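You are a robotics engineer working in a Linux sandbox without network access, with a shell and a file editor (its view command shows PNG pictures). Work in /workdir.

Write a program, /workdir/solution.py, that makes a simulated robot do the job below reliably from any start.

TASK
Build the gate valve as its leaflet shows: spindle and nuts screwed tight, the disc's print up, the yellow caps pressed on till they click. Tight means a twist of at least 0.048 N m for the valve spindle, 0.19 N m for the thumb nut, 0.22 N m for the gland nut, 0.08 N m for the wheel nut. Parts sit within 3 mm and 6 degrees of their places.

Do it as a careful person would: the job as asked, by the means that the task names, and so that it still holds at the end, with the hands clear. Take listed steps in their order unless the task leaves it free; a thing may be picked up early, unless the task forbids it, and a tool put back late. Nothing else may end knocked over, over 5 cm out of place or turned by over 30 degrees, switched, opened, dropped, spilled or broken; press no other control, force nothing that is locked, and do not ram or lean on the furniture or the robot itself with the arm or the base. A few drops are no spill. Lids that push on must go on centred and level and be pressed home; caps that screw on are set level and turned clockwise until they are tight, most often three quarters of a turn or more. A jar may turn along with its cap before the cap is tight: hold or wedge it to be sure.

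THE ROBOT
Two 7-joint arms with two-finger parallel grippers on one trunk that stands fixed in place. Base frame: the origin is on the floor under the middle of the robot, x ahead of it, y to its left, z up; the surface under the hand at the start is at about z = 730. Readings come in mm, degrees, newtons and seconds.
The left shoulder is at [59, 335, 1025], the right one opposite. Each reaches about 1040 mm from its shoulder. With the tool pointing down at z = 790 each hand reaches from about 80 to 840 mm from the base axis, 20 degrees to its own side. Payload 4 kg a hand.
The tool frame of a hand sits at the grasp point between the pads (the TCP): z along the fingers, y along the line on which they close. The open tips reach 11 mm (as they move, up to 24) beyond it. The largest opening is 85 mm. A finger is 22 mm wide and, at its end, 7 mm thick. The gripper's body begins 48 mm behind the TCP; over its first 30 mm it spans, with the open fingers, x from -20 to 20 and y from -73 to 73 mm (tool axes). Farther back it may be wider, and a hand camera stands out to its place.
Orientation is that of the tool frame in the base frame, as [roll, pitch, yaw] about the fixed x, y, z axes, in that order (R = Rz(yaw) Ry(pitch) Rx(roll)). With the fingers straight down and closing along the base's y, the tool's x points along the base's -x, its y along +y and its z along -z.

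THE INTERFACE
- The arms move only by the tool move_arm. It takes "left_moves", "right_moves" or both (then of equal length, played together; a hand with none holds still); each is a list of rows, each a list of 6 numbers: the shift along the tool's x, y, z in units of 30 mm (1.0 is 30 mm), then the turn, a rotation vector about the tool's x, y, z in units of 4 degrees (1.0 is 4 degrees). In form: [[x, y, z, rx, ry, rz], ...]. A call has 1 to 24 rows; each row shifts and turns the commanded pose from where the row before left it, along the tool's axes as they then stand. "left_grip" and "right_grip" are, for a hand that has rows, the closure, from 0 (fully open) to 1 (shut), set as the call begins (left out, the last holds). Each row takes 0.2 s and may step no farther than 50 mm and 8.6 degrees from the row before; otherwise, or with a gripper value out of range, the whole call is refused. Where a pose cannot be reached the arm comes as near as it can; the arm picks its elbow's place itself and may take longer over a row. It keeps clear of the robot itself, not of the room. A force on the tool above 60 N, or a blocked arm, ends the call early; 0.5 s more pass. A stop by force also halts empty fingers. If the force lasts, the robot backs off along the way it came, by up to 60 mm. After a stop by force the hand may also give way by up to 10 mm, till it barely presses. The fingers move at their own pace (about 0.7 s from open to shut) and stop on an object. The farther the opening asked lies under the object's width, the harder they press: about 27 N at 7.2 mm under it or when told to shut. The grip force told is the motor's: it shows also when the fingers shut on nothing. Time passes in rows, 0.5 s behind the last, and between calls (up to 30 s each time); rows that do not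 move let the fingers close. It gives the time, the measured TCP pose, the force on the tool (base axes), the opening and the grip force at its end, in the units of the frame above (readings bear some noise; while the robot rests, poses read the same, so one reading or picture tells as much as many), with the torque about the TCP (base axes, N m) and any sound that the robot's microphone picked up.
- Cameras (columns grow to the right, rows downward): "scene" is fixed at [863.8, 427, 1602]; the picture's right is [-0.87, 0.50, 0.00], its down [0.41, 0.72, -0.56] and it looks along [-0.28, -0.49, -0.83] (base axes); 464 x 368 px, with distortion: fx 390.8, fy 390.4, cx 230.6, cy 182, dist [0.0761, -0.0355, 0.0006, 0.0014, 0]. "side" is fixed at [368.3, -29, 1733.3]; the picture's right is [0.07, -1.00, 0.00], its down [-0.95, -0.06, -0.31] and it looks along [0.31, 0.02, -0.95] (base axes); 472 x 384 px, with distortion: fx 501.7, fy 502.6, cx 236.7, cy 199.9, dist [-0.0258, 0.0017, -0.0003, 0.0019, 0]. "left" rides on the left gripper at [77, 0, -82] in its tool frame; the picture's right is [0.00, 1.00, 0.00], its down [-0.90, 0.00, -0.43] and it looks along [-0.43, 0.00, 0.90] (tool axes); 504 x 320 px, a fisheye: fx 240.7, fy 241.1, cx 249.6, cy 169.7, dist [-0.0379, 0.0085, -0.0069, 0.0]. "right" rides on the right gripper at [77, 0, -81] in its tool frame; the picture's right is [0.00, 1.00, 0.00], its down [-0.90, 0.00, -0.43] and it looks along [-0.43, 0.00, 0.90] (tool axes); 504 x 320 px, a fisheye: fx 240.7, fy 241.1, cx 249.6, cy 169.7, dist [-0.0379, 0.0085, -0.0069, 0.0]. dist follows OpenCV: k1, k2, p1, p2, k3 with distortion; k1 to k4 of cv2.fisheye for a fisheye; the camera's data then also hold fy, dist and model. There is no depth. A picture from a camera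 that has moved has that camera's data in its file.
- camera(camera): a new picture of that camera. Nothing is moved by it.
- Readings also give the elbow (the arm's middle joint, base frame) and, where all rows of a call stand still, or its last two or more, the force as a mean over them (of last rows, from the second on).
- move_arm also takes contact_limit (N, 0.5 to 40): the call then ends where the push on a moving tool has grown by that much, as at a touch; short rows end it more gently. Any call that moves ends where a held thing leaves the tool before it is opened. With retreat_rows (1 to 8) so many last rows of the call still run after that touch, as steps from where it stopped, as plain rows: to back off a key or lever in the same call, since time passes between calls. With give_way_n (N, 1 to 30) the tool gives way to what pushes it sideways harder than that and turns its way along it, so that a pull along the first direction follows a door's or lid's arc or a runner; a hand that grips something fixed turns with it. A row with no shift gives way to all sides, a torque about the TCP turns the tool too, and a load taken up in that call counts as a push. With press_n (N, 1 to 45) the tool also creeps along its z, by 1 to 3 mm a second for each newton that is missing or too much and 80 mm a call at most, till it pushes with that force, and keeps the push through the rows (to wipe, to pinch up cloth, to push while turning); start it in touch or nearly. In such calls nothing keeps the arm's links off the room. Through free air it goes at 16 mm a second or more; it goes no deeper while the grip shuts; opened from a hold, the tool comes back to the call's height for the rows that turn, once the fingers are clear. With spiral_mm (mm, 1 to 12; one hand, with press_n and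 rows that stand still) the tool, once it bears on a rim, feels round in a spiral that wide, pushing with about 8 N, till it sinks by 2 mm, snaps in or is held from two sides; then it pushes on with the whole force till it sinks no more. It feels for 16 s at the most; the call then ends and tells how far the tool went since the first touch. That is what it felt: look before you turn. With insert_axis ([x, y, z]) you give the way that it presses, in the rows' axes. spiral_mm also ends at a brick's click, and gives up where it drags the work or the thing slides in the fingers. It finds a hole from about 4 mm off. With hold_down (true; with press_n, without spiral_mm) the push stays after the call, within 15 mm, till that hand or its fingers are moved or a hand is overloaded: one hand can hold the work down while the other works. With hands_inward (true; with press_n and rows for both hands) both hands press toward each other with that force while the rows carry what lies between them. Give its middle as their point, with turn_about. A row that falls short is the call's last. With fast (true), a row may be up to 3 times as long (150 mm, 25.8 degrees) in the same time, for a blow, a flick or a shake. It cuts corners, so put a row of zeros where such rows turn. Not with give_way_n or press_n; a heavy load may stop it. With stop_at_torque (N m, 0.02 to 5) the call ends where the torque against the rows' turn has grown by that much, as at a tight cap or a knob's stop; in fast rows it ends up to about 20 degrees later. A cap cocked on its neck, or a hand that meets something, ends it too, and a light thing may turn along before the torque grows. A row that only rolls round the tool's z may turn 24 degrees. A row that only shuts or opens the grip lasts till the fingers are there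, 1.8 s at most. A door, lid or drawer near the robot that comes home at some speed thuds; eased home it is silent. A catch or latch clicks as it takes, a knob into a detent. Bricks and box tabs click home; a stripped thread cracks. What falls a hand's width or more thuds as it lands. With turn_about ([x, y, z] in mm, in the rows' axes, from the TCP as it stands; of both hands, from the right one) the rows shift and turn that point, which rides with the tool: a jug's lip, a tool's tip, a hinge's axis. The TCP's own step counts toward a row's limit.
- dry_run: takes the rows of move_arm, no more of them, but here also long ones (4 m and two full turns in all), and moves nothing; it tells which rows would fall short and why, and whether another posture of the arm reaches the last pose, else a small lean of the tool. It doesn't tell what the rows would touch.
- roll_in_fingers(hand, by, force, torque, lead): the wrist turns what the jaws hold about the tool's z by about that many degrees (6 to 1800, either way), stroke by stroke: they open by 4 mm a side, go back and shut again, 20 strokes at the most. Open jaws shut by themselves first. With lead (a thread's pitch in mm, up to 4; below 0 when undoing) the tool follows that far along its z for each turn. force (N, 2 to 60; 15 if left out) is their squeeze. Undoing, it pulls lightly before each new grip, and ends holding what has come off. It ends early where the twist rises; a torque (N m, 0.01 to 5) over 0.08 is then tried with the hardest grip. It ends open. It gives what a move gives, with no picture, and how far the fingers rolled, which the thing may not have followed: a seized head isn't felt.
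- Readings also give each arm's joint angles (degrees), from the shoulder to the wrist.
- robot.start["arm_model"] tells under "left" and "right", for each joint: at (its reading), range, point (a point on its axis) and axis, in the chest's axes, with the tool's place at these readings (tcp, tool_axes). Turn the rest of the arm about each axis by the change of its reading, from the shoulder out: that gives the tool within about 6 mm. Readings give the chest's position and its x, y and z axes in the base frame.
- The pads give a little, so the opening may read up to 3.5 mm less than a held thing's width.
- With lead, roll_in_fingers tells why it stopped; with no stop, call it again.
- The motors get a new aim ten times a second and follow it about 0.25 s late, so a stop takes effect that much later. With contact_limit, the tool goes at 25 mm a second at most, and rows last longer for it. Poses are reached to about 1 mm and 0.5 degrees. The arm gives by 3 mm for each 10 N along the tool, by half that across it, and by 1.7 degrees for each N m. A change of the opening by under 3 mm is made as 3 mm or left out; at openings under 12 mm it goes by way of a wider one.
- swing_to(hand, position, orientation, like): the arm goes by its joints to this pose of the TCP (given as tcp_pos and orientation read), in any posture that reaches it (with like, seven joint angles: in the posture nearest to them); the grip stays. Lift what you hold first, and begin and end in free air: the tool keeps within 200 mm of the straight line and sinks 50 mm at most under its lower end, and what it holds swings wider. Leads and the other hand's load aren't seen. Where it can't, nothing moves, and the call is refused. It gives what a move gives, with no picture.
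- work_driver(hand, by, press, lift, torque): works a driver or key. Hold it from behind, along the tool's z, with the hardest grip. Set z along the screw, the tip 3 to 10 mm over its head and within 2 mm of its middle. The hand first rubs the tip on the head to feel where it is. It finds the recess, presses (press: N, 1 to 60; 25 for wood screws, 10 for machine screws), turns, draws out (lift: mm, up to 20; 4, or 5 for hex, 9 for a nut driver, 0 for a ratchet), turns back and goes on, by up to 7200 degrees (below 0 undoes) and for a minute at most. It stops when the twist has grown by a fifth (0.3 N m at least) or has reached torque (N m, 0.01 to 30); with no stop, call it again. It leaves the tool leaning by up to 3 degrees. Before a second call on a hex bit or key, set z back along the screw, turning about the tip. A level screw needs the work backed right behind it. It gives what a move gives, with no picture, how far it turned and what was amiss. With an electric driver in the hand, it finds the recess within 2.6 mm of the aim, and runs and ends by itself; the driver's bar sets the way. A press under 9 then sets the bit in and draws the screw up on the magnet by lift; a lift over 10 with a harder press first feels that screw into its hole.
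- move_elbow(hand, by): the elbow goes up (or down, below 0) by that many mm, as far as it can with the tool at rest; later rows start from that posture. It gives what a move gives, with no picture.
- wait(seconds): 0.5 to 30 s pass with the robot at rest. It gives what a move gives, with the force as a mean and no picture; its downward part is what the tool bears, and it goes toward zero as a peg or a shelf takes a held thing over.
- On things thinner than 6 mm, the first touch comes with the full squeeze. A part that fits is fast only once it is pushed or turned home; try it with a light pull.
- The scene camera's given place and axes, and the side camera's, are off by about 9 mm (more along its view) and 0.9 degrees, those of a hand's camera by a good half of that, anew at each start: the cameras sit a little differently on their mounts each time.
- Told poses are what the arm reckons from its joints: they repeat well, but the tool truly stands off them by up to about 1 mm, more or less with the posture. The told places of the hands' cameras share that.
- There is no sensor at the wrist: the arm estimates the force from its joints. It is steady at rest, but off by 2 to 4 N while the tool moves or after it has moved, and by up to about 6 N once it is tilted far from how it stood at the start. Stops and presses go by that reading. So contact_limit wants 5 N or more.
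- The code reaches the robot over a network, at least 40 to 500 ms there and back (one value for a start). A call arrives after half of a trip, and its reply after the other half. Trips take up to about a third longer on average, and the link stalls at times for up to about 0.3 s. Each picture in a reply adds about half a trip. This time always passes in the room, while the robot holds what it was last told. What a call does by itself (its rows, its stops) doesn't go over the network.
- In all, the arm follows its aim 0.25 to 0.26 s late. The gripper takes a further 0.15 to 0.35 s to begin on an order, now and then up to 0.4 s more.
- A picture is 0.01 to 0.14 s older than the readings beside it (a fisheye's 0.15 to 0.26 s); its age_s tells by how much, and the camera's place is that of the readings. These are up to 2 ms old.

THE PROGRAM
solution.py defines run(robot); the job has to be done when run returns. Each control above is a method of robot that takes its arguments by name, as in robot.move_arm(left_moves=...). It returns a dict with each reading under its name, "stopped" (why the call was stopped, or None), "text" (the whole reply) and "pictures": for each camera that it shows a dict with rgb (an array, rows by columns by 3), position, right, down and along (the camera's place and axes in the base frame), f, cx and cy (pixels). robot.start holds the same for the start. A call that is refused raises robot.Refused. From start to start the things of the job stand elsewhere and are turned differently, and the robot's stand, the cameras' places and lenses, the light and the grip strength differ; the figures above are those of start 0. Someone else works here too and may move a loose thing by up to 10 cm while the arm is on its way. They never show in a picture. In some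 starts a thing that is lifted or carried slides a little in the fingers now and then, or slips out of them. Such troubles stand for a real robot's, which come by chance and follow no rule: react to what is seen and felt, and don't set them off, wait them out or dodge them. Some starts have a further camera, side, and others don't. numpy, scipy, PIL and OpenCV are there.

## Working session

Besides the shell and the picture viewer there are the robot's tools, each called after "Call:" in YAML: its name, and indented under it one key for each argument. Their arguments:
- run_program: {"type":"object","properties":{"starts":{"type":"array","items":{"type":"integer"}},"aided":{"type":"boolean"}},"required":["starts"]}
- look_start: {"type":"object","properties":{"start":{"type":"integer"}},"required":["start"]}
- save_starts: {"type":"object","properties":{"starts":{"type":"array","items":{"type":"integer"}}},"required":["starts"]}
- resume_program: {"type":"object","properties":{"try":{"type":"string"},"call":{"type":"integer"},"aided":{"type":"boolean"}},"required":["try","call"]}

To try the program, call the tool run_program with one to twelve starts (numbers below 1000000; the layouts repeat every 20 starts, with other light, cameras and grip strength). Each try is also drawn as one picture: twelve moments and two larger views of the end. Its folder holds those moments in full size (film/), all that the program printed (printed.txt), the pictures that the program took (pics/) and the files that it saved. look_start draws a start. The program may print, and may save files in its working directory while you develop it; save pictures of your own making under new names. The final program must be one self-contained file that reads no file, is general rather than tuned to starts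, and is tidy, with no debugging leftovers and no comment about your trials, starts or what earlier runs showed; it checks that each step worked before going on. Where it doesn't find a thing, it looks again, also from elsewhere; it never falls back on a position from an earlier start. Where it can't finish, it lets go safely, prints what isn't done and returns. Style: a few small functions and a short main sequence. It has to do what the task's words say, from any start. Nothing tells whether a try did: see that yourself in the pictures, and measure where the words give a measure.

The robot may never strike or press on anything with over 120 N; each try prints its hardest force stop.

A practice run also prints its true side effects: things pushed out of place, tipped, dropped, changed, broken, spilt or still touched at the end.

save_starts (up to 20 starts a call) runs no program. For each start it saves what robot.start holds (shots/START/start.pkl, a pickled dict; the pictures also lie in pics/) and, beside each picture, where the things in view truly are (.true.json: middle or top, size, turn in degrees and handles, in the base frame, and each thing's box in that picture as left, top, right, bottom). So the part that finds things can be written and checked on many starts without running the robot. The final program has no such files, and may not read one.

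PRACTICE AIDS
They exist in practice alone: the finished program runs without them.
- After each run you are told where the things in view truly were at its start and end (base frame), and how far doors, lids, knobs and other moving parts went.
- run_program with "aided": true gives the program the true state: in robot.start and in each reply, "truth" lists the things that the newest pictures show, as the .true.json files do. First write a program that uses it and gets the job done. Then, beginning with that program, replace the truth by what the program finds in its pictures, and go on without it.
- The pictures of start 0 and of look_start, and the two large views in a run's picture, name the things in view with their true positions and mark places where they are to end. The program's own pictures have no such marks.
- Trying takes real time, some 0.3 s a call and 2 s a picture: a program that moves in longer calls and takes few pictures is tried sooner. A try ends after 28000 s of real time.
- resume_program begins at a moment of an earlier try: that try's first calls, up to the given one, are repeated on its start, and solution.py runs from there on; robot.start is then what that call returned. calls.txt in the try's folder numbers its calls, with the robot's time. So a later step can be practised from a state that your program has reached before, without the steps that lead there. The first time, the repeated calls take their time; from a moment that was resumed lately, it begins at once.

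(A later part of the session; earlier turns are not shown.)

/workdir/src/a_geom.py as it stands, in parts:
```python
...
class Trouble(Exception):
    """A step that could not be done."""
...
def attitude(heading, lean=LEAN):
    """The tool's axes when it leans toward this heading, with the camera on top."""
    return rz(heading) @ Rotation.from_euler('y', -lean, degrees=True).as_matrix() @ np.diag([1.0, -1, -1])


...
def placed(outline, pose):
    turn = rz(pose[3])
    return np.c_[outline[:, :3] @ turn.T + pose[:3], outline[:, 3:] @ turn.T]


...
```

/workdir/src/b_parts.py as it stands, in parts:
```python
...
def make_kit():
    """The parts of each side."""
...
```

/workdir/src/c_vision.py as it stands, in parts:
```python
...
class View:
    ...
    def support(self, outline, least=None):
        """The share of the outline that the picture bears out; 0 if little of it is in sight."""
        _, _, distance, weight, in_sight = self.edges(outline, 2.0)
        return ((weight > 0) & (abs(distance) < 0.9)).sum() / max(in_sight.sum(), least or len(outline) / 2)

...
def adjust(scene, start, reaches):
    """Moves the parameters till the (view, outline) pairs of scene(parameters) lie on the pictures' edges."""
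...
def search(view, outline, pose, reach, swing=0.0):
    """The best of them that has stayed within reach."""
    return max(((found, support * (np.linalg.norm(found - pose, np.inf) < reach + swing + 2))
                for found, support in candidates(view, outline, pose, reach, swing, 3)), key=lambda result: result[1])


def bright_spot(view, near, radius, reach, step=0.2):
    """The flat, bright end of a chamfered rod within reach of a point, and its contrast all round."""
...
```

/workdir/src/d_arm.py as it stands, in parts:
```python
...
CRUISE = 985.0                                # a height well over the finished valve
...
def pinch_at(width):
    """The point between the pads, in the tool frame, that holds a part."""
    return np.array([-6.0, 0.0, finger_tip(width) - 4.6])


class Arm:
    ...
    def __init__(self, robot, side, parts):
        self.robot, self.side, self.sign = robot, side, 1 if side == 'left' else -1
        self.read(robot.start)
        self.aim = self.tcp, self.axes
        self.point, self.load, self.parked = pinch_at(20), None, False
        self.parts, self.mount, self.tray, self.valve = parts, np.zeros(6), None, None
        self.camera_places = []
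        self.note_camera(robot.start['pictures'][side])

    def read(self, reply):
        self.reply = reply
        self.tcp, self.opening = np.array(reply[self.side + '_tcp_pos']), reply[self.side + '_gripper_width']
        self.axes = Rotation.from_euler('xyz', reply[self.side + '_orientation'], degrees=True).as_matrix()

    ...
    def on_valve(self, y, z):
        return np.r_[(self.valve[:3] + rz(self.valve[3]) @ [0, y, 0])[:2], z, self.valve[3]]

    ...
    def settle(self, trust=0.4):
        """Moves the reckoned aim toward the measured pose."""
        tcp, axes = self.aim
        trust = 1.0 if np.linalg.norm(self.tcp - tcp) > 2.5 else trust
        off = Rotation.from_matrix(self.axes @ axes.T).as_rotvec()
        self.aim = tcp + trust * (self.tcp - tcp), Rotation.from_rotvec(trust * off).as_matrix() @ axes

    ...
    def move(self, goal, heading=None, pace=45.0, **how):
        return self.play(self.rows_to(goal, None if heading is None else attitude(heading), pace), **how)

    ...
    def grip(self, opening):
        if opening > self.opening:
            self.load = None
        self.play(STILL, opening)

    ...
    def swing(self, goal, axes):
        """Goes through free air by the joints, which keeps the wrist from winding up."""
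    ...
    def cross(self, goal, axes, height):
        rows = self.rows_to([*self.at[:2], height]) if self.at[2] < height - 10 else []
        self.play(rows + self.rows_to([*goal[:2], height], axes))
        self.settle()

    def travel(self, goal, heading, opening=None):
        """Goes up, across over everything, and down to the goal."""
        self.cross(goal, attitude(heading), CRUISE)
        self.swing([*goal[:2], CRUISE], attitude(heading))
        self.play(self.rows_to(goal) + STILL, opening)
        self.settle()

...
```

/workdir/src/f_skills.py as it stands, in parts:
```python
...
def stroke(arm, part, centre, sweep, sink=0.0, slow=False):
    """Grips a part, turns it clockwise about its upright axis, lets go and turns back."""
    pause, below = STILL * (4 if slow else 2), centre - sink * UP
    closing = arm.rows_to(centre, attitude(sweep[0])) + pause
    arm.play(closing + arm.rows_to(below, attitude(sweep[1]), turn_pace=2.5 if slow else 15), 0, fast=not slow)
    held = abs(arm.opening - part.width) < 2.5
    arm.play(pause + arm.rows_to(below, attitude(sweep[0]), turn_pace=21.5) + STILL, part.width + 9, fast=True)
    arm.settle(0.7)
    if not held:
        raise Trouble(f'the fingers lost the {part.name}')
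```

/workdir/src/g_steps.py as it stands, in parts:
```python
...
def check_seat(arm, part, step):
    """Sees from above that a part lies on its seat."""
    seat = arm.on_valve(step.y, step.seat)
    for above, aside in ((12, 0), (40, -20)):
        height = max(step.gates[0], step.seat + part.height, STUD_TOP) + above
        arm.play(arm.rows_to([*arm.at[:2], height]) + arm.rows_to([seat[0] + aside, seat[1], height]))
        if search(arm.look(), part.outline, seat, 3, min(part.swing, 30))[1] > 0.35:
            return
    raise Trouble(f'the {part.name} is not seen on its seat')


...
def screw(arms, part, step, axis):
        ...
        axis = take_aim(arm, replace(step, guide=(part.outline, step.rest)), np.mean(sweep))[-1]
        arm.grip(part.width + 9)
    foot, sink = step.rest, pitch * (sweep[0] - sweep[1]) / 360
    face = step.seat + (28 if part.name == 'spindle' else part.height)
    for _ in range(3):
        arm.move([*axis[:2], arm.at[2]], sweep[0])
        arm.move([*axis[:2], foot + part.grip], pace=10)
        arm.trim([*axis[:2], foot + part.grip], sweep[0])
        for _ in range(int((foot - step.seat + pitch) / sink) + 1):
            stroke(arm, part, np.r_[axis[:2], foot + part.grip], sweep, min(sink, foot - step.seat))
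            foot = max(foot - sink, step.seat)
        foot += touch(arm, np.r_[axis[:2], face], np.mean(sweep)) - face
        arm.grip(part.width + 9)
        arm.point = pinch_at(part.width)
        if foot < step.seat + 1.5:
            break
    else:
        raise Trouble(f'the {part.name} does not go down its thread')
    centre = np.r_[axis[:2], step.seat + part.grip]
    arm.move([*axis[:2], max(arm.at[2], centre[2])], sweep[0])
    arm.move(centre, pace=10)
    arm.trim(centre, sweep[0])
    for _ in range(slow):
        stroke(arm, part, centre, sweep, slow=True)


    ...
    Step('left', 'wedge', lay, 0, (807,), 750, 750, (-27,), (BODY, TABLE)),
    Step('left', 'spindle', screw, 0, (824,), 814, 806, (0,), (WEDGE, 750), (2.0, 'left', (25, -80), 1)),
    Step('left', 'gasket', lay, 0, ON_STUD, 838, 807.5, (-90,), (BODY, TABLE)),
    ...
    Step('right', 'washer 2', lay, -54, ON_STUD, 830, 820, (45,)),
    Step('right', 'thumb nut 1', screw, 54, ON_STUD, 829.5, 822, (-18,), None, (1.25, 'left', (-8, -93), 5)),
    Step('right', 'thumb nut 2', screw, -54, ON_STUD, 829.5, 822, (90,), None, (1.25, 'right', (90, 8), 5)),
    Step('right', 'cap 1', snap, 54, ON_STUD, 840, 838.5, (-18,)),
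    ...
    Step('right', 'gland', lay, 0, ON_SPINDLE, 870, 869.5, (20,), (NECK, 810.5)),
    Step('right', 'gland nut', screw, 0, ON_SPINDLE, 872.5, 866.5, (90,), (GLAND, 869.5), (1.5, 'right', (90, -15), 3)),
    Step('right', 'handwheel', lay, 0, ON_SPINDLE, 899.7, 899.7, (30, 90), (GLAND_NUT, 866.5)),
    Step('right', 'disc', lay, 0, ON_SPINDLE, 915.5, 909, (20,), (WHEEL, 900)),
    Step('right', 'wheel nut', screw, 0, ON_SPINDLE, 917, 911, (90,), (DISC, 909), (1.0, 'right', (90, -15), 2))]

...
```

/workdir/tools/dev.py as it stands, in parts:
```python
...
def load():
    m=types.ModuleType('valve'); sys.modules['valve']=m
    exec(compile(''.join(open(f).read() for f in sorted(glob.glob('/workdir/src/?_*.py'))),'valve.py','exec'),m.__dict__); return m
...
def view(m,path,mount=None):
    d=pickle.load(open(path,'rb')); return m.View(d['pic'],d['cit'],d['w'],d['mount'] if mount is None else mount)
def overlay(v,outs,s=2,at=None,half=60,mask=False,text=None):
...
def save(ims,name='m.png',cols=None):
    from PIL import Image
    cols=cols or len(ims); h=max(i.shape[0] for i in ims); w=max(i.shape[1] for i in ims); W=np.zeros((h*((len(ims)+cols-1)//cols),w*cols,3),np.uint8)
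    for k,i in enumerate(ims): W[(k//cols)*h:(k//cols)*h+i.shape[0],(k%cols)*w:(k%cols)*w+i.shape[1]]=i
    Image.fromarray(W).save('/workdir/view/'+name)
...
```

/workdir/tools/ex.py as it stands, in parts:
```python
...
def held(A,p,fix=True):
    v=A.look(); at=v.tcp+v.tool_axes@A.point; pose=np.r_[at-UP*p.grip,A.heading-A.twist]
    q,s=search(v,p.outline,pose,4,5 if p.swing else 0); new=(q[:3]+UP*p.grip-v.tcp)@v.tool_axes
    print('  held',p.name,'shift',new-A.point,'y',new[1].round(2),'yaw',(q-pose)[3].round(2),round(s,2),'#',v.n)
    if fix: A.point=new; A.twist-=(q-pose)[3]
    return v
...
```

```bash
cd /workdir; cat > tools/strokes.py <<'E'
import sys,glob,re,numpy as np
for r in sorted(glob.glob('/workdir/runs/'+sys.argv[1]+'*')):
    tr=[(int(l.split()[0][1:]),l.split('==== ')[1].strip()) for l in open(r+'/trace.txt') if '====' in l]+[(9999,'')]
    L=[l for l in open(r+'/log.txt')]
    for (a,name),(b,_) in zip(tr,tr[1:]):
        if sys.argv[2] not in name: continue
        P=[]
        for l in L:
            w=l.split()
            if a<=int(w[0])<=b and "_grip': 1.0" in l and int(w[4])>3:
                P.append([*map(float,re.search(r' p (\S+) (\S+) (\S+)',l).groups()),float(re.search(r' w (\S+)',l).group(1)),int(w[4])])
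        if not P: continue
        P=np.array(P); med=np.median(P[:10,:2],0)
        print(r[-2:],' '.join(f'{np.hypot(*(p[:2]-med)):.0f}'+('s' if p[4]>11 and 'fast' in sys.argv else '') for p in P[int(sys.argv[3]):]),'| w',' '.join(f'{p[3]:.1f}' for p in P[-7:]))
E
python3 tools/strokes.py 037 "gland nut" 10; python3 tools/strokes.py 038 "gland nut" 10; echo thumb; python3 tools/strokes.py 038 "thumb nut 1" 20;  python3 tools/strokes.py 038 "thumb nut 2" 20; echo wheel; python3 tools/strokes.py 038 "wheel nut" 16; echo spindle;  python3 tools/strokes.py 038 "spindle" 10
```

```text
45 1 0 2 2 1 1 2 2 8 5 4 8 4 4 8 4 5 | w 34.1 33.1 34.3 34.1 33.1 34.3 33.6
46 0 1 1 2 2 2 3 1 8 3 0 9 3 1 8 3 0 | w 34.0 33.2 34.4 34.0 33.2 34.4 34.0
47 0 1 1 8 7 7 1 3 7 4 1 8 4 1 7 4 1 | w 33.7 33.7 34.4 33.7 33.7 34.0 33.7
48 0 0 3 2 2 1 1 3 7 3 0 7 3 0 7 3 0 | w 34.4 33.6 34.0 34.4 33.6 34.4 34.4
49 1 1 1 1 1 1 0 0 7 3 2 7 3 3 7 3 4 | w 33.1 34.0 34.0 33.1 34.0 34.0 33.1
50 0 0 1 2 1 1 1 2 12 3 3 11 3 2 11 3 2 | w 33.1 33.5 33.9 33.1 33.5 33.9 33.1
51 0 1 1 2 1 1 0 1 8 3 1 9 3 2 8 3 0 | w 34.3 34.3 33.7 34.3 34.0 33.7 34.3
54 0 0 2 1 2 1 1 1 8 1 8 2 8 2 | w 33.3 33.3 33.3 33.3 33.3 33.3 33.5
55 0 1 1 0 0 0 0 1 8 1 7 1 8 0 | w 33.9 33.6 33.9 33.6 33.9 33.9 33.9
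57 1 1 2 1 1 9 1 1 7 4 7 3 7 3 | w 34.3 34.3 34.0 34.3 34.0 34.3 34.0
58 0 1 1 1 1 1 1 1 7 1 7 1 7 0 | w 33.3 33.3 33.3 33.3 33.3 33.3 33.6
60 0 0 0 0 0 0 1 0 7 1 7 0 7 1 | w 34.6 34.6 34.6 34.6 34.6 34.6 34.6
61 1 0 0 0 1 0 1 1 7 0 8 0 8 1 | w 33.6 33.6 33.6 33.6 33.9 33.6 33.9
62 0 1 0 2 10 | w 33.3 34.6 33.3 34.6 33.3 34.6 9.6
63 1 0 0 0 0 8 0 7 6 0 7 0 7 1 | w 33.2 34.3 34.0 34.0 34.0 34.0 34.0
64 0 0 1 9 11 | w 33.2 34.3 33.2 34.3 33.9 32.9 31.1
65 1 0 1 8 13 | w 33.3 34.4 33.3 34.4 33.9 32.8 8.0
thumb
54 0 1 0 0 0 1 1 1 1 1 5 2 5 1 5 2 5 1 6 1 | w 23.9 24.7 23.9 24.7 24.4 24.7 24.4
55 0 1 0 0 1 0 2 2 2 1 6 1 6 1 6 1 6 1 7 1 | w 24.4 24.9 24.4 24.9 24.4 24.9 24.4
57 0 1 0 0 0 0 0 0 0 1 5 1 5 1 5 1 5 1 5 1 | w 24.8 24.0 24.8 24.5 24.5 24.5 24.5
58 0 0 0 0 1 0 2 1 1 1 5 1 5 1 5 1 5 1 5 1 | w 24.1 24.9 24.1 24.9 24.4 24.9 24.4
60 1 0 0 0 0 2 2 2 2 1 5 2 5 1 5 1 6 1 5 1 | w 23.9 24.7 23.9 24.7 24.3 24.7 24.3
61 0 0 0 0 1 1 0 1 1 1 6 1 6 0 6 0 6 0 6 0 | w 24.9 24.9 24.9 24.9 24.9 24.9 24.9
62 0 0 1 1 1 1 1 2 1 1 6 0 6 1 6 1 6 0 6 0 | w 25.0 25.0 25.0 25.0 25.0 24.3 25.0
63 0 1 0 1 0 0 1 1 1 1 5 0 6 1 5 0 6 0 6 0 | w 24.8 24.0 24.8 24.0 24.3 24.3 24.3
64 0 0 0 0 0 1 1 0 1 0 6 1 5 0 5 1 5 0 5 1 | w 24.5 24.8 24.8 24.8 24.8 24.5 24.8
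65 0 0 0 1 0 2 1 0 1 1 6 2 6 0 6 1 6 1 6 1 | w 24.0 24.8 24.0 24.8 24.0 24.8 24.3
54 0 1 0 0 0 1 1 1 0 1 1 5 1 5 0 5 0 5 0 5 0 | w 24.7 24.4 24.7 23.9 24.4 23.9 24.4
55 0 1 0 1 0 1 1 1 0 1 1 4 1 5 1 5 0 5 0 5 0 | w 24.1 24.4 24.1 24.4 24.1 24.4 24.4
57 0 0 0 0 0 2 1 1 1 1 1 5 3 5 2 5 3 5 3 5 3 | w 24.8 24.8 24.8 24.8 24.8 24.8 24.8
58 0 0 0 0 2 1 1 2 2 2 2 4 1 4 0 5 1 5 1 5 0 | w 24.9 24.4 24.9 24.1 24.4 24.1 24.4
60 0 0 1 1 1 1 1 1 1 1 1 4 0 5 0 5 0 5 0 5 1 | w 24.3 24.3 24.3 24.3 24.3 24.3 24.3
61 1 0 1 1 1 1 1 1 1 1 1 5 0 5 0 5 0 5 0 5 1 | w 24.4 24.9 24.4 24.9 24.4 24.9 24.4
62 1 0 0 0 1 0 1 1 0 0 1 5 1 5 2 5 1 5 1 5 1 | w 24.3 25.0 24.3 25.0 25.0 25.0 25.0
63 0 1 0 0 0 1 1 1 1 1 0 5 0 5 0 5 0 5 0 5 0 | w 24.8 24.8 24.8 24.8 24.8 24.8 24.8
64 0 0 1 0 1 3 3 1 2 2 3 4 3 4 3 4 2 4 2 4 2 | w 24.8 24.8 24.8 24.8 24.8 24.8 24.8
65 0 0 0 0 1 2 0 0 1 1 1 4 1 5 1 5 1 5 1 5 2 | w 24.3 24.3 24.0 24.3 24.0 24.3 24.0
wheel
54 0 1 1 0 0 0 1 0 0 7 2 7 1 | w 20.0 20.0 20.0 19.5 20.0 20.0 20.0
55 0 1 0 1 1 0 1 1 0 8 1 8 1 | w 19.7 19.7 19.7 19.7 19.7 19.7 19.7
57 0 1 1 0 2 2 2 3 2 7 2 7 2 | w 20.1 20.1 20.1 20.1 20.1 20.1 20.1
58 0 0 0 0 1 0 0 0 1 7 1 7 1 | w 19.3 19.3 19.3 19.3 19.3 19.6 19.3
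60 0 0 0 1 0 0 0 1 2 8 1 7 2 | w 19.4 19.4 19.4 19.4 19.4 19.4 19.4
61 0 0 1 1 1 0 0 0 1 8 0 8 1 | w 19.9 19.9 19.9 19.9 19.9 19.9 19.9
62 1 0 0 3 1 0 1 0 0 8 1 7 1 | w 19.8 19.8 19.8 19.5 19.8 19.5 19.8
63 1 0 0 0 0 1 1 3 1 9 2 8 2 | w 20.0 20.0 20.0 20.0 20.0 20.0 20.0
64 0 0 0 0 2 3 2 3 3 7 2 8 2 | w 19.6 19.6 19.6 19.6 19.6 19.6 19.6
65 0 0 0 0 2 4 3 4 4 7 3 7 3 | w 19.5 19.5 19.5 19.5 19.5 19.5 19.5
spindle
54 1 0 0 1 0 1 1 1 7 0 | w 9.6 9.6 9.6 9.6 9.6 9.9 9.6
55 0 1 0 0 1 0 1 0 8 0 | w 9.6 9.6 9.6 9.6 9.9 9.9 9.9
57 0 1 1 1 1 0 1 1 7 1 | w 9.5 9.5 9.5 9.5 9.5 10.0 9.5
58 0 0 1 1 1 0 0 0 7 0 | w 9.5 9.5 9.5 9.5 9.5 10.1 9.5
60 0 0 0 0 1 0 1 0 7 0 | w 9.9 9.9 9.5 9.9 9.9 9.9 9.9
61 0 0 0 0 0 1 1 0 7 0 | w 9.5 9.5 9.5 9.5 9.5 10.1 10.1
62 1 0 0 1 0 0 0 1 7 0 | w 9.9 9.9 9.9 9.9 9.9 9.9 9.9
63 1 1 0 1 0 1 0 0 7 0 | w 9.7 9.7 9.7 9.7 9.7 10.0 9.7
64 0 0 1 2 0 0 1 0 7 1 | w 9.4 9.4 9.4 9.4 9.4 10.1 9.4
65 1 0 0 0 0 0 1 0 7 0 | w 9.6 9.6 9.6 9.6 9.6 9.9 9.6
```

```bash
cd /workdir; awk '$1>=931 && $1<=933' runs/038_start64/log.txt | cut -c100-400; cat runs/038_start*/log.txt | grep -v camera | sed -E 's/.* q( -?[0-9]+){7}//' | sed -E 's/[0-9.]+/N/g' | sort | uniq -c | sort -rn | head -20 | cut -c1-260; python3 - <<'E'
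import pickle
for x in pickle.load(open('/workdir/runs/038_start54/t0041.pkl','rb')): print(x)
E
```

```text
-16.0 F 15.5 2.9 -0.9 T -0.21 -0.64 -0.48 w 31.1 g 41.0 q 57 58 48 67 -16 38 -42
-16.5 F 0.5 2.9 -0.2 T -0.43 -0.28 -0.56 w 42.7 g 0.0 q 56 57 48 68 -16 36 -41
9 -0.2 T -0.44 -0.29 -0.56 w 54.9 g 0.0 q 56 57 48 68 -16 36 -41
   9825 
     26  stopped in row N (left hand): the force on the tool changed by as much as was asked; the commanded pose now lies on the row's line, as far along as the tool got
     20  heard: snap
      2  stopped in row N (right hand): the force on the tool changed by as much as was asked; the commanded pose now lies on the row's line, as far along as the tool got
      1  stopped in row N (right hand): the held thing left the tool; the commanded pose is now the measured one
      1  stopped in row N (left hand): the held thing left the tool; the commanded pose is now the measured one
{'name': 'gate wedge', 'centre': [724.0, 296.0, 785.0], 'size': [19.0, 40.0, 74.0], 'yaw': -86.0, 'tilt': 2, 'foot_top_z': [747.0, 823.0]}
{'name': 'thrust washer', 'centre': [734.0, 183.0, 757.0], 'size': [22.0, 22.0, 3.0], 'yaw': -86.0, 'tilt': 0, 'foot_top_z': [756.0, 759.0]}
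{'name': 'bonnet gasket', 'centre': [570.0, 229.0, 758.0], 'size': [138.0, 58.0, 3.0], 'yaw': -86.0, 'tilt': 0, 'foot_top_z': [757.0, 760.0]}
{'name': 'valve bonnet', 'centre': [604.0, 22.0, 762.0], 'size': [138.0, 58.0, 65.0], 'yaw': -78.0, 'tilt': 0, 'foot_top_z': [730.0, 795.0]}
{'name': 'bonnet washer', 'centre': [766.0, -264.0, 757.0], 'size': [18.0, 18.0, 2.0], 'yaw': -106.0, 'tilt': 0, 'foot_top_z': [756.0, 758.0]}
{'name': 'bonnet washer', 'centre': [714.0, -248.0, 757.0], 'size': [18.0, 18.0, 2.0], 'yaw': -106.0, 'tilt': 0, 'foot_top_z': [756.0, 758.0]}
{'name': 'packing ring', 'centre': [648.0, 289.0, 757.0], 'size': [18.0, 18.0, 6.0], 'yaw': -86.0, 'tilt': 0, 'foot_top_z': [754.0, 760.0]}
{'name': 'packing ring', 'centre': [652.0, 235.0, 757.0], 'size': [18.0, 18.0, 6.0], 'yaw': -86.0, 'tilt': 0, 'foot_top_z': [754.0, 760.0]}
{'name': 'packing ring', 'centre': [657.0, 181.0, 757.0], 'size': [18.0, 18.0, 6.0], 'yaw': -86.0, 'tilt': 0, 'foot_top_z': [754.0, 760.0]}
{'name': 'packing gland', 'centre': [661.0, -233.0, 754.0], 'size': [23.0, 23.0, 13.0], 'yaw': -106.0, 'tilt': 0, 'foot_top_z': [748.0, 761.0]}
{'name': 'spare handwheel', 'centre': [576.0, -123.0, 734.0], 'size': [58.0, 52.0, 9.0], 'yaw': -48.0, 'tilt': 0, 'foot_top_z': [730.0, 739.0]}
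{'name': 'wheel disc', 'centre': [646.0, -284.0, 757.0], 'size': [28.0, 28.0, 2.0], 'yaw': -106.0, 'tilt': 0, 'foot_top_z': [756.0, 758.0]}
{'name': 'valve spindle', 'centre': [730.0, 236.0, 807.0], 'size': [18.0, 18.0, 118.0], 'yaw': -86.0, 'tilt': 0, 'foot_top_z': [748.0, 866.0]}
{'name': 'thumb nut', 'centre': [751.0, -315.0, 755.0], 'size': [25.0, 25.0, 14.0], 'yaw': -106.0, 'tilt': 0, 'foot_top_z': [748.0, 762.0]}
{'name': 'stud cap', 'centre': [736.0, -367.0, 755.0], 'size': [15.0, 15.0, 15.0], 'yaw': -106.0, 'tilt': 0, 'foot_top_z': [748.0, 763.0]}
{'name': 'thumb nut', 'centre': [698.0, -300.0, 755.0], 'size': [25.0, 25.0, 14.0], 'yaw': -106.0, 'tilt': 0, 'foot_top_z': [748.0, 762.0]}
```

```bash
cd /workdir; python3 - <<'E'
import glob,re,collections
D=collections.defaultdict(list); A=collections.defaultdict(list); T=collections.defaultdict(list)
for r in sorted(glob.glob('runs/03[78]*')):
    name=None
    for l in open(r+'/trace.txt'):
        if '====' in l: name=l.split('==== ')[1].strip().split(' ',1)[1].rstrip(' 123')
        for k,d in (('check_seat',D),('approach',A),('take_aim',T)):
            if k in l and 'search' in l: d[name].append(float(l.split()[-1][1:]))
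for t,d in (('seat',D),('approach',A),('aim',T)):
    print(t)
    for k,v in d.items(): print('  ',k,len(v),sorted(v)[:7] if len(v)<45 or t!='approach' else sorted(v)[-22:-15])
E
cat > /tmp/pitch.py <<'E'
import sys; sys.path.insert(0,'/workdir/tools')
import dev,re,glob,pickle,numpy as np; m=dev.load()
from scipy.spatial.transform import Rotation
kit={p.name:p for p in m.make_kit()['left']}
for r in sorted(glob.glob('/workdir/runs/038_*')):
    L=open(r+'/trace.txt').read().split('\n')
    for i,l in enumerate(L):
        g=re.search(r'fetch (gasket|bonnet) .*point\[(.*)\] later(\S+)',l)
        if not g: continue
        part=kit[g[1]]; point=np.array(g[2].split(),float); n=int(re.search(r' v(\d+)',L[i+1])[1]); v=dev.view(m,f'{r}/v{n:04d}.pkl')
        tr=[x for x in pickle.load(open(f'{r}/t{n:04d}.pkl','rb')) if x['name'].endswith(g[1])][0]
        lowest=part.outline[part.outline[:,2]<part.outline[:,2].min()+5]
        exp=np.r_[v.tcp+v.tool_axes@point,0]
        pose,s=m.search(v,lowest,exp,9,12)
        def scene(d):
            tilt=Rotation.from_rotvec(d[4]*v.tool_axes[:,1],degrees=True).as_matrix()
            o=m.placed(part.outline-[0,0,lowest[0,2],0,0,0],(0,0,0,pose[3]+d[3]))
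            return [(v,np.c_[o[:,:3]@tilt.T+pose[:3]+d[:3]+lowest[0,2]*m.UP,o[:,3:]@tilt.T])]
        res=[]
        for p0 in (0,-4,4):
            d=m.adjust(scene,np.array([0,0,0,0,p0]),(5,3,2,1.5)); res.append((round(v.support(scene(d)[0][1]),2),d))
        print(r[-2:],g[1],n,'true',tr['yaw'],tr['tilt'],f's{s:.2f}',*[f'| {s} {d+np.r_[pose-exp,0]}' for s,d in res[:1]],*[f'| {s} {d[4]:.1f}' for s,d in res[1:]])
E
python3 /tmp/pitch.py
```

```text
seat
   wedge 20 [0.87, 0.87, 0.87, 0.89, 0.89, 0.89, 0.91]
   gasket 18 [0.38, 0.44, 0.47, 0.65, 0.67, 0.76, 0.79]
   thrust washer 17 [0.58, 0.71, 0.71, 0.73, 0.77, 0.79, 0.79]
   bonnet 17 [0.84, 0.86, 0.89, 0.89, 0.93, 0.94, 0.95]
   washer 34 [0.69, 0.71, 0.74, 0.74, 0.74, 0.74, 0.74]
   cap 34 [0.92, 0.97, 1.0, 1.0, 1.0, 1.0, 1.0]
   gland 17 [0.51, 0.51, 0.57, 0.61, 0.61, 0.65, 0.67]
   handwheel 17 [0.52, 0.64, 0.71, 0.77, 0.77, 0.79, 0.8]
   disc 17 [0.88, 0.88, 0.88, 0.89, 0.93, 0.93, 0.95]
approach
   wedge 20 [0.76, 0.82, 0.82, 0.84, 0.84, 0.89, 0.89]
   spindle 61 [0.74, 0.74, 0.78, 0.78, 0.78, 0.81, 0.81]
   gasket 19 [0.98, 0.98, 0.99, 0.99, 1.0, 1.0, 1.0]
   thrust washer 22 [0.25, 0.77, 0.98, 1.0, 1.0, 1.0, 1.0]
   bonnet 23 [0.13, 0.17, 0.79, 0.82, 0.83, 0.85, 0.85]
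   washer 34 [1.0, 1.0, 1.0, 1.0, 1.0, 1.0, 1.0]
   thumb nut 38 [0.06, 0.08, 0.71, 0.73, 0.77, 0.77, 0.79]
   cap 34 [0.97, 1.0, 1.0, 1.0, 1.0, 1.0, 1.0]
   packing ring 67 [1.0, 1.0, 1.0, 1.0, 1.0, 1.0, 1.0]
   gland 17 [0.98, 1.0, 1.0, 1.0, 1.0, 1.0, 1.0]
   gland nut 19 [0.05, 0.97, 0.98, 1.0, 1.0, 1.0, 1.0]
   handwheel 17 [0.77, 0.82, 0.83, 0.83, 0.83, 0.85, 0.86]
   disc 17 [1.0, 1.0, 1.0, 1.0, 1.0, 1.0, 1.0]
   wheel nut 18 [0.0, 1.0, 1.0, 1.0, 1.0, 1.0, 1.0]
aim
   wedge 20 [0.6, 0.84, 0.84, 0.85, 0.86, 0.87, 0.87]
   spindle 30 [0.82, 0.82, 0.84, 0.87, 0.87, 0.89, 0.89]
   gasket 19 [0.71, 0.79, 0.79, 0.8, 0.82, 0.82, 0.83]
   thrust washer 21 [0.44, 0.52, 0.53, 0.88, 0.9, 0.9, 0.93]
   bonnet 23 [0.36, 0.39, 0.4, 0.43, 0.45, 0.46, 0.85]
   thumb nut 17 [0.75, 0.75, 0.75, 0.77, 0.79, 0.81, 0.83]
   packing ring 57 [0.85, 0.89, 0.91, 0.92, 0.94, 0.94, 0.94]
   gland 17 [1.0, 1.0, 1.0, 1.0, 1.0, 1.0, 1.0]
   gland nut 18 [0.61, 0.61, 0.67, 0.67, 0.69, 0.69, 0.69]
   handwheel 34 [0.83, 0.84, 0.86, 0.86, 0.9, 0.91, 0.93]
   disc 17 [0.51, 0.78, 0.78, 0.79, 0.79, 0.8, 0.8]
   wheel nut 17 [0.91, 0.93, 0.95, 0.95, 0.95, 0.95, 0.96]
54 gasket 158 true -90.0 0 s0.75 | 0.9 [-1.3   0.35 -2.55 -0.16  2.9 ] | 0.9 2.9 | 0.92 2.9
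54 bonnet 234 true -90.0 1 s0.86 | 0.84 [-0.01 -1.61 -1.38 -0.25  0.76] | 0.78 -2.1 | 0.76 2.9
55 gasket 158 true -90.0 1 s0.83 | 0.9 [-0.53  0.25 -2.19 -0.02  2.96] | 0.9 3.0 | 0.9 3.0
55 bonnet 234 true -91.0 1 s0.95 | 0.9 [ 0.73 -0.52 -0.34 -0.6   0.65] | 0.69 -3.4 | 0.71 3.3
57 gasket 158 true -90.0 0 s0.84 | 0.91 [-0.95  1.05  0.14 -0.1   0.76] | 0.91 0.8 | 0.85 1.3
57 bonnet 234 true -91.0 0 s0.98 | 0.86 [-0.16 -1.49 -0.24 -0.36  0.16] | 0.72 -2.2 | 0.69 2.6
58 gasket 158 true -90.0 0 s0.84 | 0.97 [-0.17 -0.94 -1.33 -0.19  1.86] | 0.98 1.9 | 0.98 2.0
58 bonnet 234 true -90.0 0 s0.90 | 0.86 [ 0.21 -0.06 -0.77 -0.09  0.51] | 0.71 -2.5 | 0.67 2.8
60 gasket 183 true -93.0 3 s0.79 | 0.88 [-1.2   2.5  -0.97 -3.42  2.69] | 0.86 2.7 | 0.88 3.0
60 bonnet 263 true -91.0 4 s0.98 | 0.6 [ 2.96 -1.99 -1.14 -1.29  1.35] | 0.57 -2.6 | 0.87 3.9
60 bonnet 373 true -92.0 4 s0.95 | 0.62 [ 3.11 -1.55 -0.74 -2.24  1.57] | 0.61 -2.6 | 0.86 4.0
60 bonnet 495 true -92.0 4 s0.95 | 0.65 [ 2.79 -1.7  -0.61 -1.93  1.8 ] | 0.64 -2.5 | 0.86 4.4
61 gasket 158 true -90.0 1 s0.86 | 0.95 [-0.54  0.48 -1.04 -0.24  2.35] | 0.96 2.4 | 0.96 2.3
61 bonnet 234 true -92.0 3 s0.90 | 0.66 [ 2.25 -0.9   1.4  -1.72  0.01] | 0.58 -2.5 | 0.86 2.8
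62 gasket 247 true -90.0 1 s0.85 | 0.92 [-0.37 -0.32 -1.63 -0.45  2.87] | 0.92 2.9 | 0.89 2.9
62 bonnet 334 true -90.0 0 s0.90 | 0.86 [ 0.55 -0.34 -0.38 -0.16  0.47] | 0.73 -2.5 | 0.66 3.2
63 gasket 167 true -90.0 1 s0.81 | 0.92 [-0.09  0.02 -1.76 -0.14  2.58] | 0.93 2.6 | 0.92 2.6
63 bonnet 243 true -91.0 1 s0.88 | 0.82 [ 0.46 -0.4   0.62 -0.48  0.68] | 0.67 -3.9 | 0.7 3.3
64 gasket 158 true -82.0 1 s0.85 | 0.91 [-1.04  3.86 -1.58  8.33  2.26] | 0.91 2.3 | 0.91 2.3
64 bonnet 239 true -90.0 0 s0.95 | 0.78 [ 0.25 -1.47 -0.61 -0.32  0.05] | 0.72 -2.5 | 0.7 2.2
64 bonnet 352 true -90.0 0 s0.95 | 0.84 [-0.43 -0.9  -1.12 -0.35  0.12] | 0.75 -2.2 | 0.7 2.8
65 gasket 158 true 90.0 0 s0.86 | 0.87 [-0.86  0.44 -1.55 -0.19  1.98] | 0.87 2.0 | 0.87 2.0
65 bonnet 234 true -90.0 1 s0.95 | 0.89 [ 0.55 -0.54  1.03 -0.58  1.02] | 0.67 -3.4 | 0.65 3.1
```

```bash
cd /workdir; cat > /tmp/g.py <<'E'
import sys; sys.path.insert(0,'/workdir/tools')
import dev,re,glob,pickle,numpy as np; m=dev.load()
ims=[]
for r in sorted(glob.glob('/workdir/runs/03[78]_*')):
    t=open(r+'/trace.txt').read()
    if '==== 2' not in t: continue
    t=t.split('==== 2 gasket')[1]
    g=re.search(r'take_aim v(\d+) d\[(.*?)\]',t); n=int(g[1]); d=np.array(g[2].split(),float); v=dev.view(m,f'{r}/v{n:04d}.pkl')
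    c=np.array(re.search(r'check_seat v(\d+) d\[(.*?)\]',t)[2].split(),float)
    _,arms=pickle.load(open(r+'/ck02.pkl','rb')); a=arms['left']
    out=[]
    for y in (-54,54):
        p,k=m.bright_spot(v,a.on_valve(y,846),3.0,5); out.append(f'{(p-a.on_valve(y,846)[:3])[:2]} c{k:.0f}')
    fl=m.search(v,m.BODY[m.BODY[:,2]>50],a.valve,4)
    print(r[-2:],'body',d[:2],'flange',(fl[0]-a.valve)[:2],'seat',c[:2],'far',out[0],'near',out[1])
    if r[-2:] in('62','60'):
        ims.append(dev.overlay(v,[m.placed(m.BODY,a.valve+d)],2,None))
        nn=int(re.search(r'see_in_hand v(\d+)',t)[1]); ims.append(dev.overlay(dev.view(m,f'{r}/v{nn:04d}.pkl'),[],2,None))
dev.save([i[:, 250:760] for i in ims],'m.png',4)
E
python3 /tmp/g.py
```

```text
44 body [-0.11  1.2 ] flange [-0.13  1.28] seat [-0.34  1.47] far [-0.6  1. ] c45 near [-9. -9.] c-0
45 body [0.28 0.59] flange [0.26 0.59] seat [0.25 0.65] far [0.  0.2] c28 near [-9. -9.] c-0
46 body [-0.95  0.04] flange [-0.98 -0.09] seat [-0.25 -0.8 ] far [-1.4 -0.6] c40 near [-9. -9.] c-0
47 body [-2.06  1.55] flange [-2.12  0.55] seat [-2.12  0.99] far [-2.   0.6] c47 near [-1.8 -0.2] c6
48 body [-1.19 -0.75] flange [-1.23 -0.78] seat [-1.94 -0.78] far [-1.6 -1.4] c47 near [-4.6 -1.6] c3
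49 body [ 0.39 -0.4 ] flange [ 0.36 -0.37] seat [ 0.62 -0.98] far [ 0.4 -1. ] c50 near [1.4 0.4] c11
50 body [-0.51  0.78] flange [-0.51  0.86] seat [-0.79  0.73] far [-0.6  0.4] c46 near [-0.6 -1.8] c5
51 body [-0.09  1.85] flange [-0.11  1.94] seat [-0.67  1.19] far [-0.4  1.4] c51 near [ 0.2 -0.2] c11
54 body [-1.45  0.27] flange [-1.48  0.34] seat [-1.7  -0.66] far [-1.8 -0.4] c35 near [-0.8  0.8] c16
55 body [0.55 0.01] flange [0.53 0.05] seat [0.58 0.21] far [ 0.6 -0.2] c70 near [ 4.8 -1.2] c17
57 body [-1.03  0.17] flange [-1.07  0.33] seat [-0.27 -0.16] far [-0.8 -0.4] c57 near [-9. -9.] c-0
58 body [-0.22  0.78] flange [-0.25  0.85] seat [0.01 0.83] far [-0.4  0.2] c72 near [-4.4 -2. ] c2
60 body [-0.17  0.94] flange [-0.17  0.98] seat [3.69 0.16] far [-0.2  0.6] c47 near [-9. -9.] c-0
61 body [-0.26  1.61] flange [-0.27  1.58] seat [-0.76  0.48] far [-0.4  1.2] c38 near [-0.2  1.4] c39
62 body [-1.32  2.05] flange [-1.36  1.71] seat [3.65 4.29] far [-1.4  1.4] c53 near [-1.4  1. ] c3
63 body [-0.8   1.73] flange [-0.81  1.66] seat [-0.49  1.2 ] far [-0.8  1. ] c42 near [-1.6  3.6] c12
64 body [-0.13  0.26] flange [-0.14  0.57] seat [ 5.13 -0.15] far [-0.4 -0.2] c45 near [4.8 0. ] c3
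65 body [-1.5   1.05] flange [-1.51  0.96] seat [-1.35  0.27] far [-1.6  0.4] c42 near [-9. -9.] c-0
```

View /workdir/view/m.png

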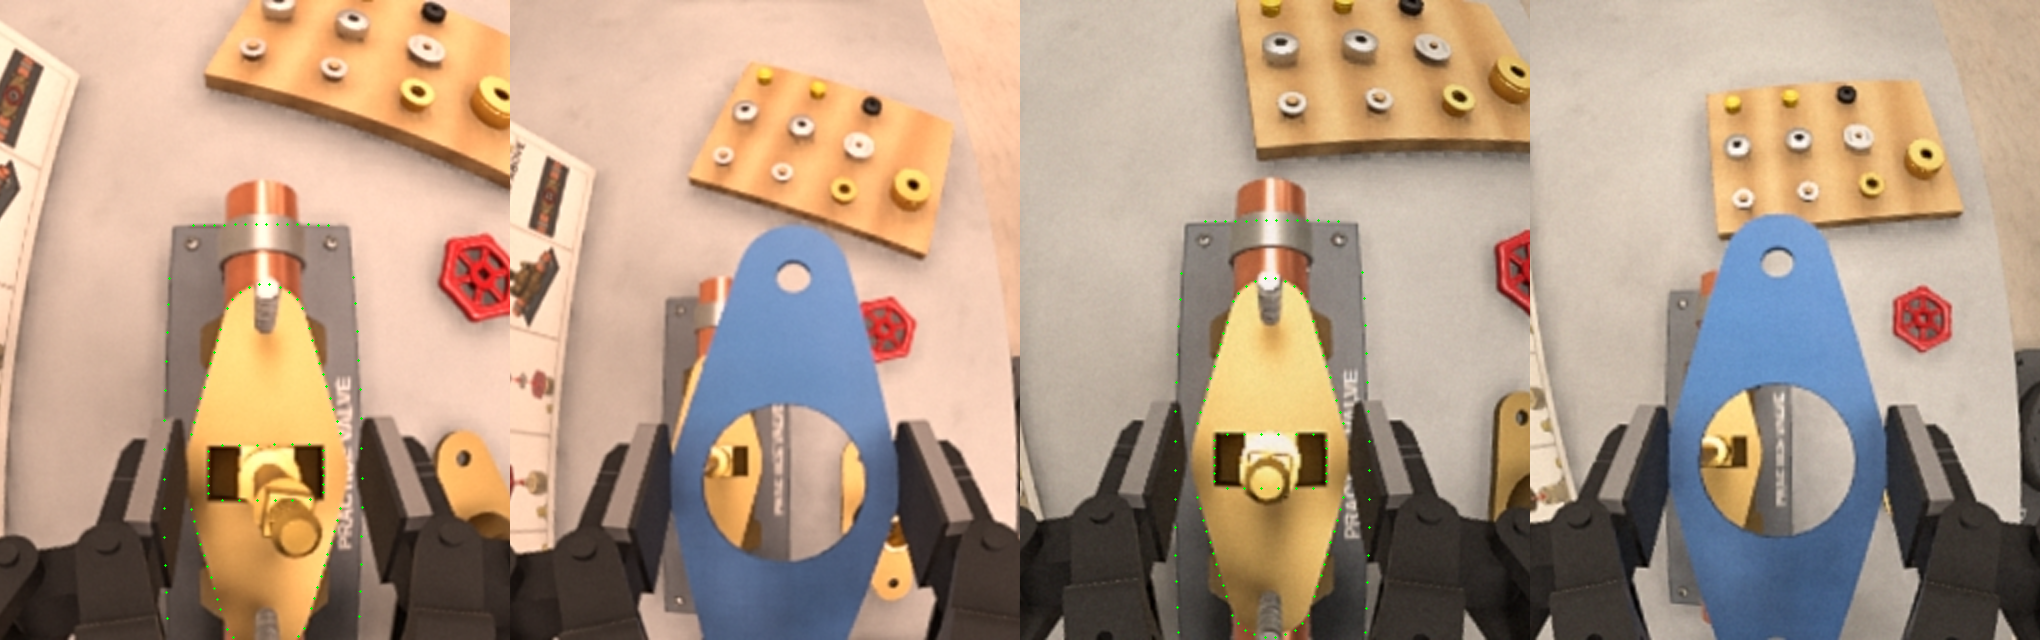

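```bash
cd /workdir; cp -r src /tmp/src_038; python3 - <<'E'
import re
def sub(f,a,b):
    s=open(f).read(); assert s.count(a)==1,(f,a,s.count(a)); open(f,'w').write(s.replace(a,b))
V,A,F,S,G='src/c_vision.py','src/d_arm.py','src/e_find.py','src/f_skills.py','src/g_steps.py'
sub(V,'''    return max(((found, support * (np.linalg.norm(found - pose, np.inf) < reach + swing + 2))
''','''    return max(((found, support * (abs(found - pose) < np.array([reach, reach, 0, swing]) + 2).all())
''')
# lean as a state of the arm
sub(A,"self.point, self.load, self.parked = pinch_at(20), None, False","self.point, self.lean, self.load, self.parked = pinch_at(20), LEAN, None, False")
sub(A,"None if heading is None else attitude(heading), pace)","None if heading is None else attitude(heading, self.lean), pace)")
sub(A,'''        if opening > self.opening:
            self.load = None
''','''        if opening > self.opening:
            self.load, self.lean = None, LEAN
''')
sub(A,'''        self.cross(goal, attitude(heading), CRUISE)
        self.swing([*goal[:2], CRUISE], attitude(heading))
''','''        self.cross(goal, attitude(heading, self.lean), CRUISE)
        self.swing([*goal[:2], CRUISE], attitude(heading, self.lean))
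''')
# strokes
sub(S,'''    """Grips a part, turns it clockwise about its upright axis, lets go and turns back."""''','''    """Grips a part, turns it clockwise about its upright axis, lets go and turns back. Tells if the grip held."""''')
sub(S,'''    arm.settle(0.7)
    if not held:
        raise Trouble(f'the fingers lost the {part.name}')''','''    arm.settle(0.7)
    return held''')
sub(G,'''        for _ in range(int((foot - step.seat + pitch) / sink) + 1):
''','''        for _ in range(int((foot - step.seat) / sink - 0.5)):
''')
sub(G,'''    for _ in range(slow):
        stroke(arm, part, centre, sweep, slow=True)
''','''    for _ in range(slow + 3):
        slow -= stroke(arm, part, centre, sweep, slow=True)
        if not slow:
            return
    raise Trouble(f'the fingers keep losing the {part.name}')
''')
sub(G,"(25, -80), 1))","(25, -80), 3))"); sub(G,"(-8, -93), 5))","(-8, -93), 7))"); sub(G,"(90, 8), 5))","(90, 8), 7))")
sub(G,"(90, -15), 3))","(90, -15), 5))"); sub(G,"(90, -15), 2))","(90, -15), 6))")
sub(G,"        if foot < step.seat + 1.5:\n","        if foot < step.seat + 2:\n")
sub(G,"min(part.swing, 30))[1] > 0.35:","min(part.swing, 30))[1] > (0.55 if part.swing == 90 else 0.35):")
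E
grep -n "foot, sink" -A16 src/g_steps.py
```

```text
124:    foot, sink = step.rest, pitch * (sweep[0] - sweep[1]) / 360
125-    face = step.seat + (28 if part.name == 'spindle' else part.height)
126-    for _ in range(3):
127-        arm.move([*axis[:2], arm.at[2]], sweep[0])
128-        arm.move([*axis[:2], foot + part.grip], pace=10)
129-        arm.trim([*axis[:2], foot + part.grip], sweep[0])
130-        for _ in range(int((foot - step.seat) / sink - 0.5)):
131-            stroke(arm, part, np.r_[axis[:2], foot + part.grip], sweep, min(sink, foot - step.seat))
132-            foot = max(foot - sink, step.seat)
133-        foot += touch(arm, np.r_[axis[:2], face], np.mean(sweep)) - face
134-        arm.grip(part.width + 9)
135-        arm.point = pinch_at(part.width)
136-        if foot < step.seat + 2:
137-            break
138-    else:
139-        raise Trouble(f'the {part.name} does not go down its thread')
140-    centre = np.r_[axis[:2], step.seat + part.grip]
```

```bash
cd /workdir; cat > /tmp/sp2.py <<'E'
import sys; sys.path.insert(0,'/workdir/tools')
import dev,re,glob,pickle,numpy as np; m=dev.load()
for r in sorted(glob.glob('/workdir/runs/03[78]_*')):
    t=open(r+'/trace.txt').read().split('==== 1 spindle')[1]
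    n,s=re.search(r'approach v(\d+) .* s(\S+)',t).groups(); v=dev.view(m,f'{r}/v{int(n):04d}.pkl')
    _,arms=pickle.load(open(r+'/ck01.pkl','rb')); p=arms['left'].parts[1]
    top=p.pose[:3]+118*m.UP
    a,c=m.bright_spot(v,top,1.9,4)
    o=np.vstack([m.arc(1.9,118),m.arc(9,28)])
    f,s2=m.search(v,o,p.pose,7)
    f3,s3=m.fit([v],p.outline,p.pose,'xy',(1.5,1.5))
    a2,c2=m.bright_spot(v,top+[15,10,0],1.9,4)
    print(r[-2:],s,(a-top)[:2],round(c),'| both',(f-p.pose)[:2],round(s2,2),'| near',(f3-p.pose)[:2],round(s3,2),'| off',round(c2))
E
python3 /tmp/sp2.py
```

```text
44 0.93 [-1.4  0.8] 43 | both [-1.34  0.46] 0.86 | near [-0.85  0.32] 0.93 | off 0
45 0.81 [-0.2  0.8] 33 | both [-0.08  0.79] 0.88 | near [-0.04  0.76] 0.81 | off 1
46 0.89 [0.2 0.2] 23 | both [0.16 0.  ] 0.79 | near [ 0.02 -0.11] 0.85 | off 4
47 0.85 [-2.  -1.6] 14 | both [-0.78 -2.15] 0.86 | near [0.67 0.36] 0.37 | off 2
48 0.74 [ 0.  -0.8] 37 | both [-0.06 -0.86] 0.86 | near [-0.4  -1.19] 0.74 | off 4
49 0.81 [-0.2 -0.4] 4 | both [0.27 0.32] 0.84 | near [0.22 0.07] 0.81 | off 2
50 0.89 [-0.8  0. ] 34 | both [-0.75  0.02] 0.86 | near [-0.31  0.22] 0.89 | off 2
51 0.81 [-1.   1.2] 30 | both [-0.02  1.18] 0.72 | near [0.07 1.1 ] 0.81 | off 1
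54 0.85 [-0.2 -0.8] 26 | both [-0.18 -0.73] 0.88 | near [-0.18 -0.73] 0.85 | off 1
55 0.74 [-1. -1.] 97 | both [-0.91 -1.01] 0.88 | near [-0.97 -0.64] 0.78 | off 0
56 0.93 [-0.4 -0.4] 8 | both [0.23 0.03] 0.79 | near [-0.04 -0.09] 0.93 | off 2
57 0.85 [-0.4 -0.2] 51 | both [-0.15 -0.23] 0.84 | near [ 0.14 -0.04] 0.85 | off 1
58 0.78 [-0.6  0. ] 49 | both [-0.19  0.17] 0.72 | near [-0.35  0.08] 0.78 | off 2
59 0.48 [-0.4 -0.4] 36 | both [-0.31 -0.27] 0.98 | near [-0.29 -0.1 ] 1.0 | off 3
60 1.00 [-1.  -0.2] 48 | both [-0.69 -0.26] 0.98 | near [-0.42 -0.24] 1.0 | off 2
61 0.81 [-0.2  0. ] 31 | both [-0.38  0.23] 0.86 | near [-0.4   0.31] 0.85 | off 1
62 0.56 [-0.8 -0.6] 34 | both [-0.58 -0.21] 0.74 | near [-0.17 -0.14] 0.74 | off 3
63 0.67 [-0.4 -0.8] 23 | both [-1.02 -0.58] 0.6 | near [-0.22 -0.05] 0.7 | off 3
64 0.78 [-0.4 -0.6] 43 | both [-0.59 -0.23] 0.77 | near [-0.52 -0.12] 0.74 | off 1
65 0.89 [-0.6  0.4] 44 | both [-0.47  0.27] 0.88 | near [-0.47  0.19] 0.89 | off 1
```

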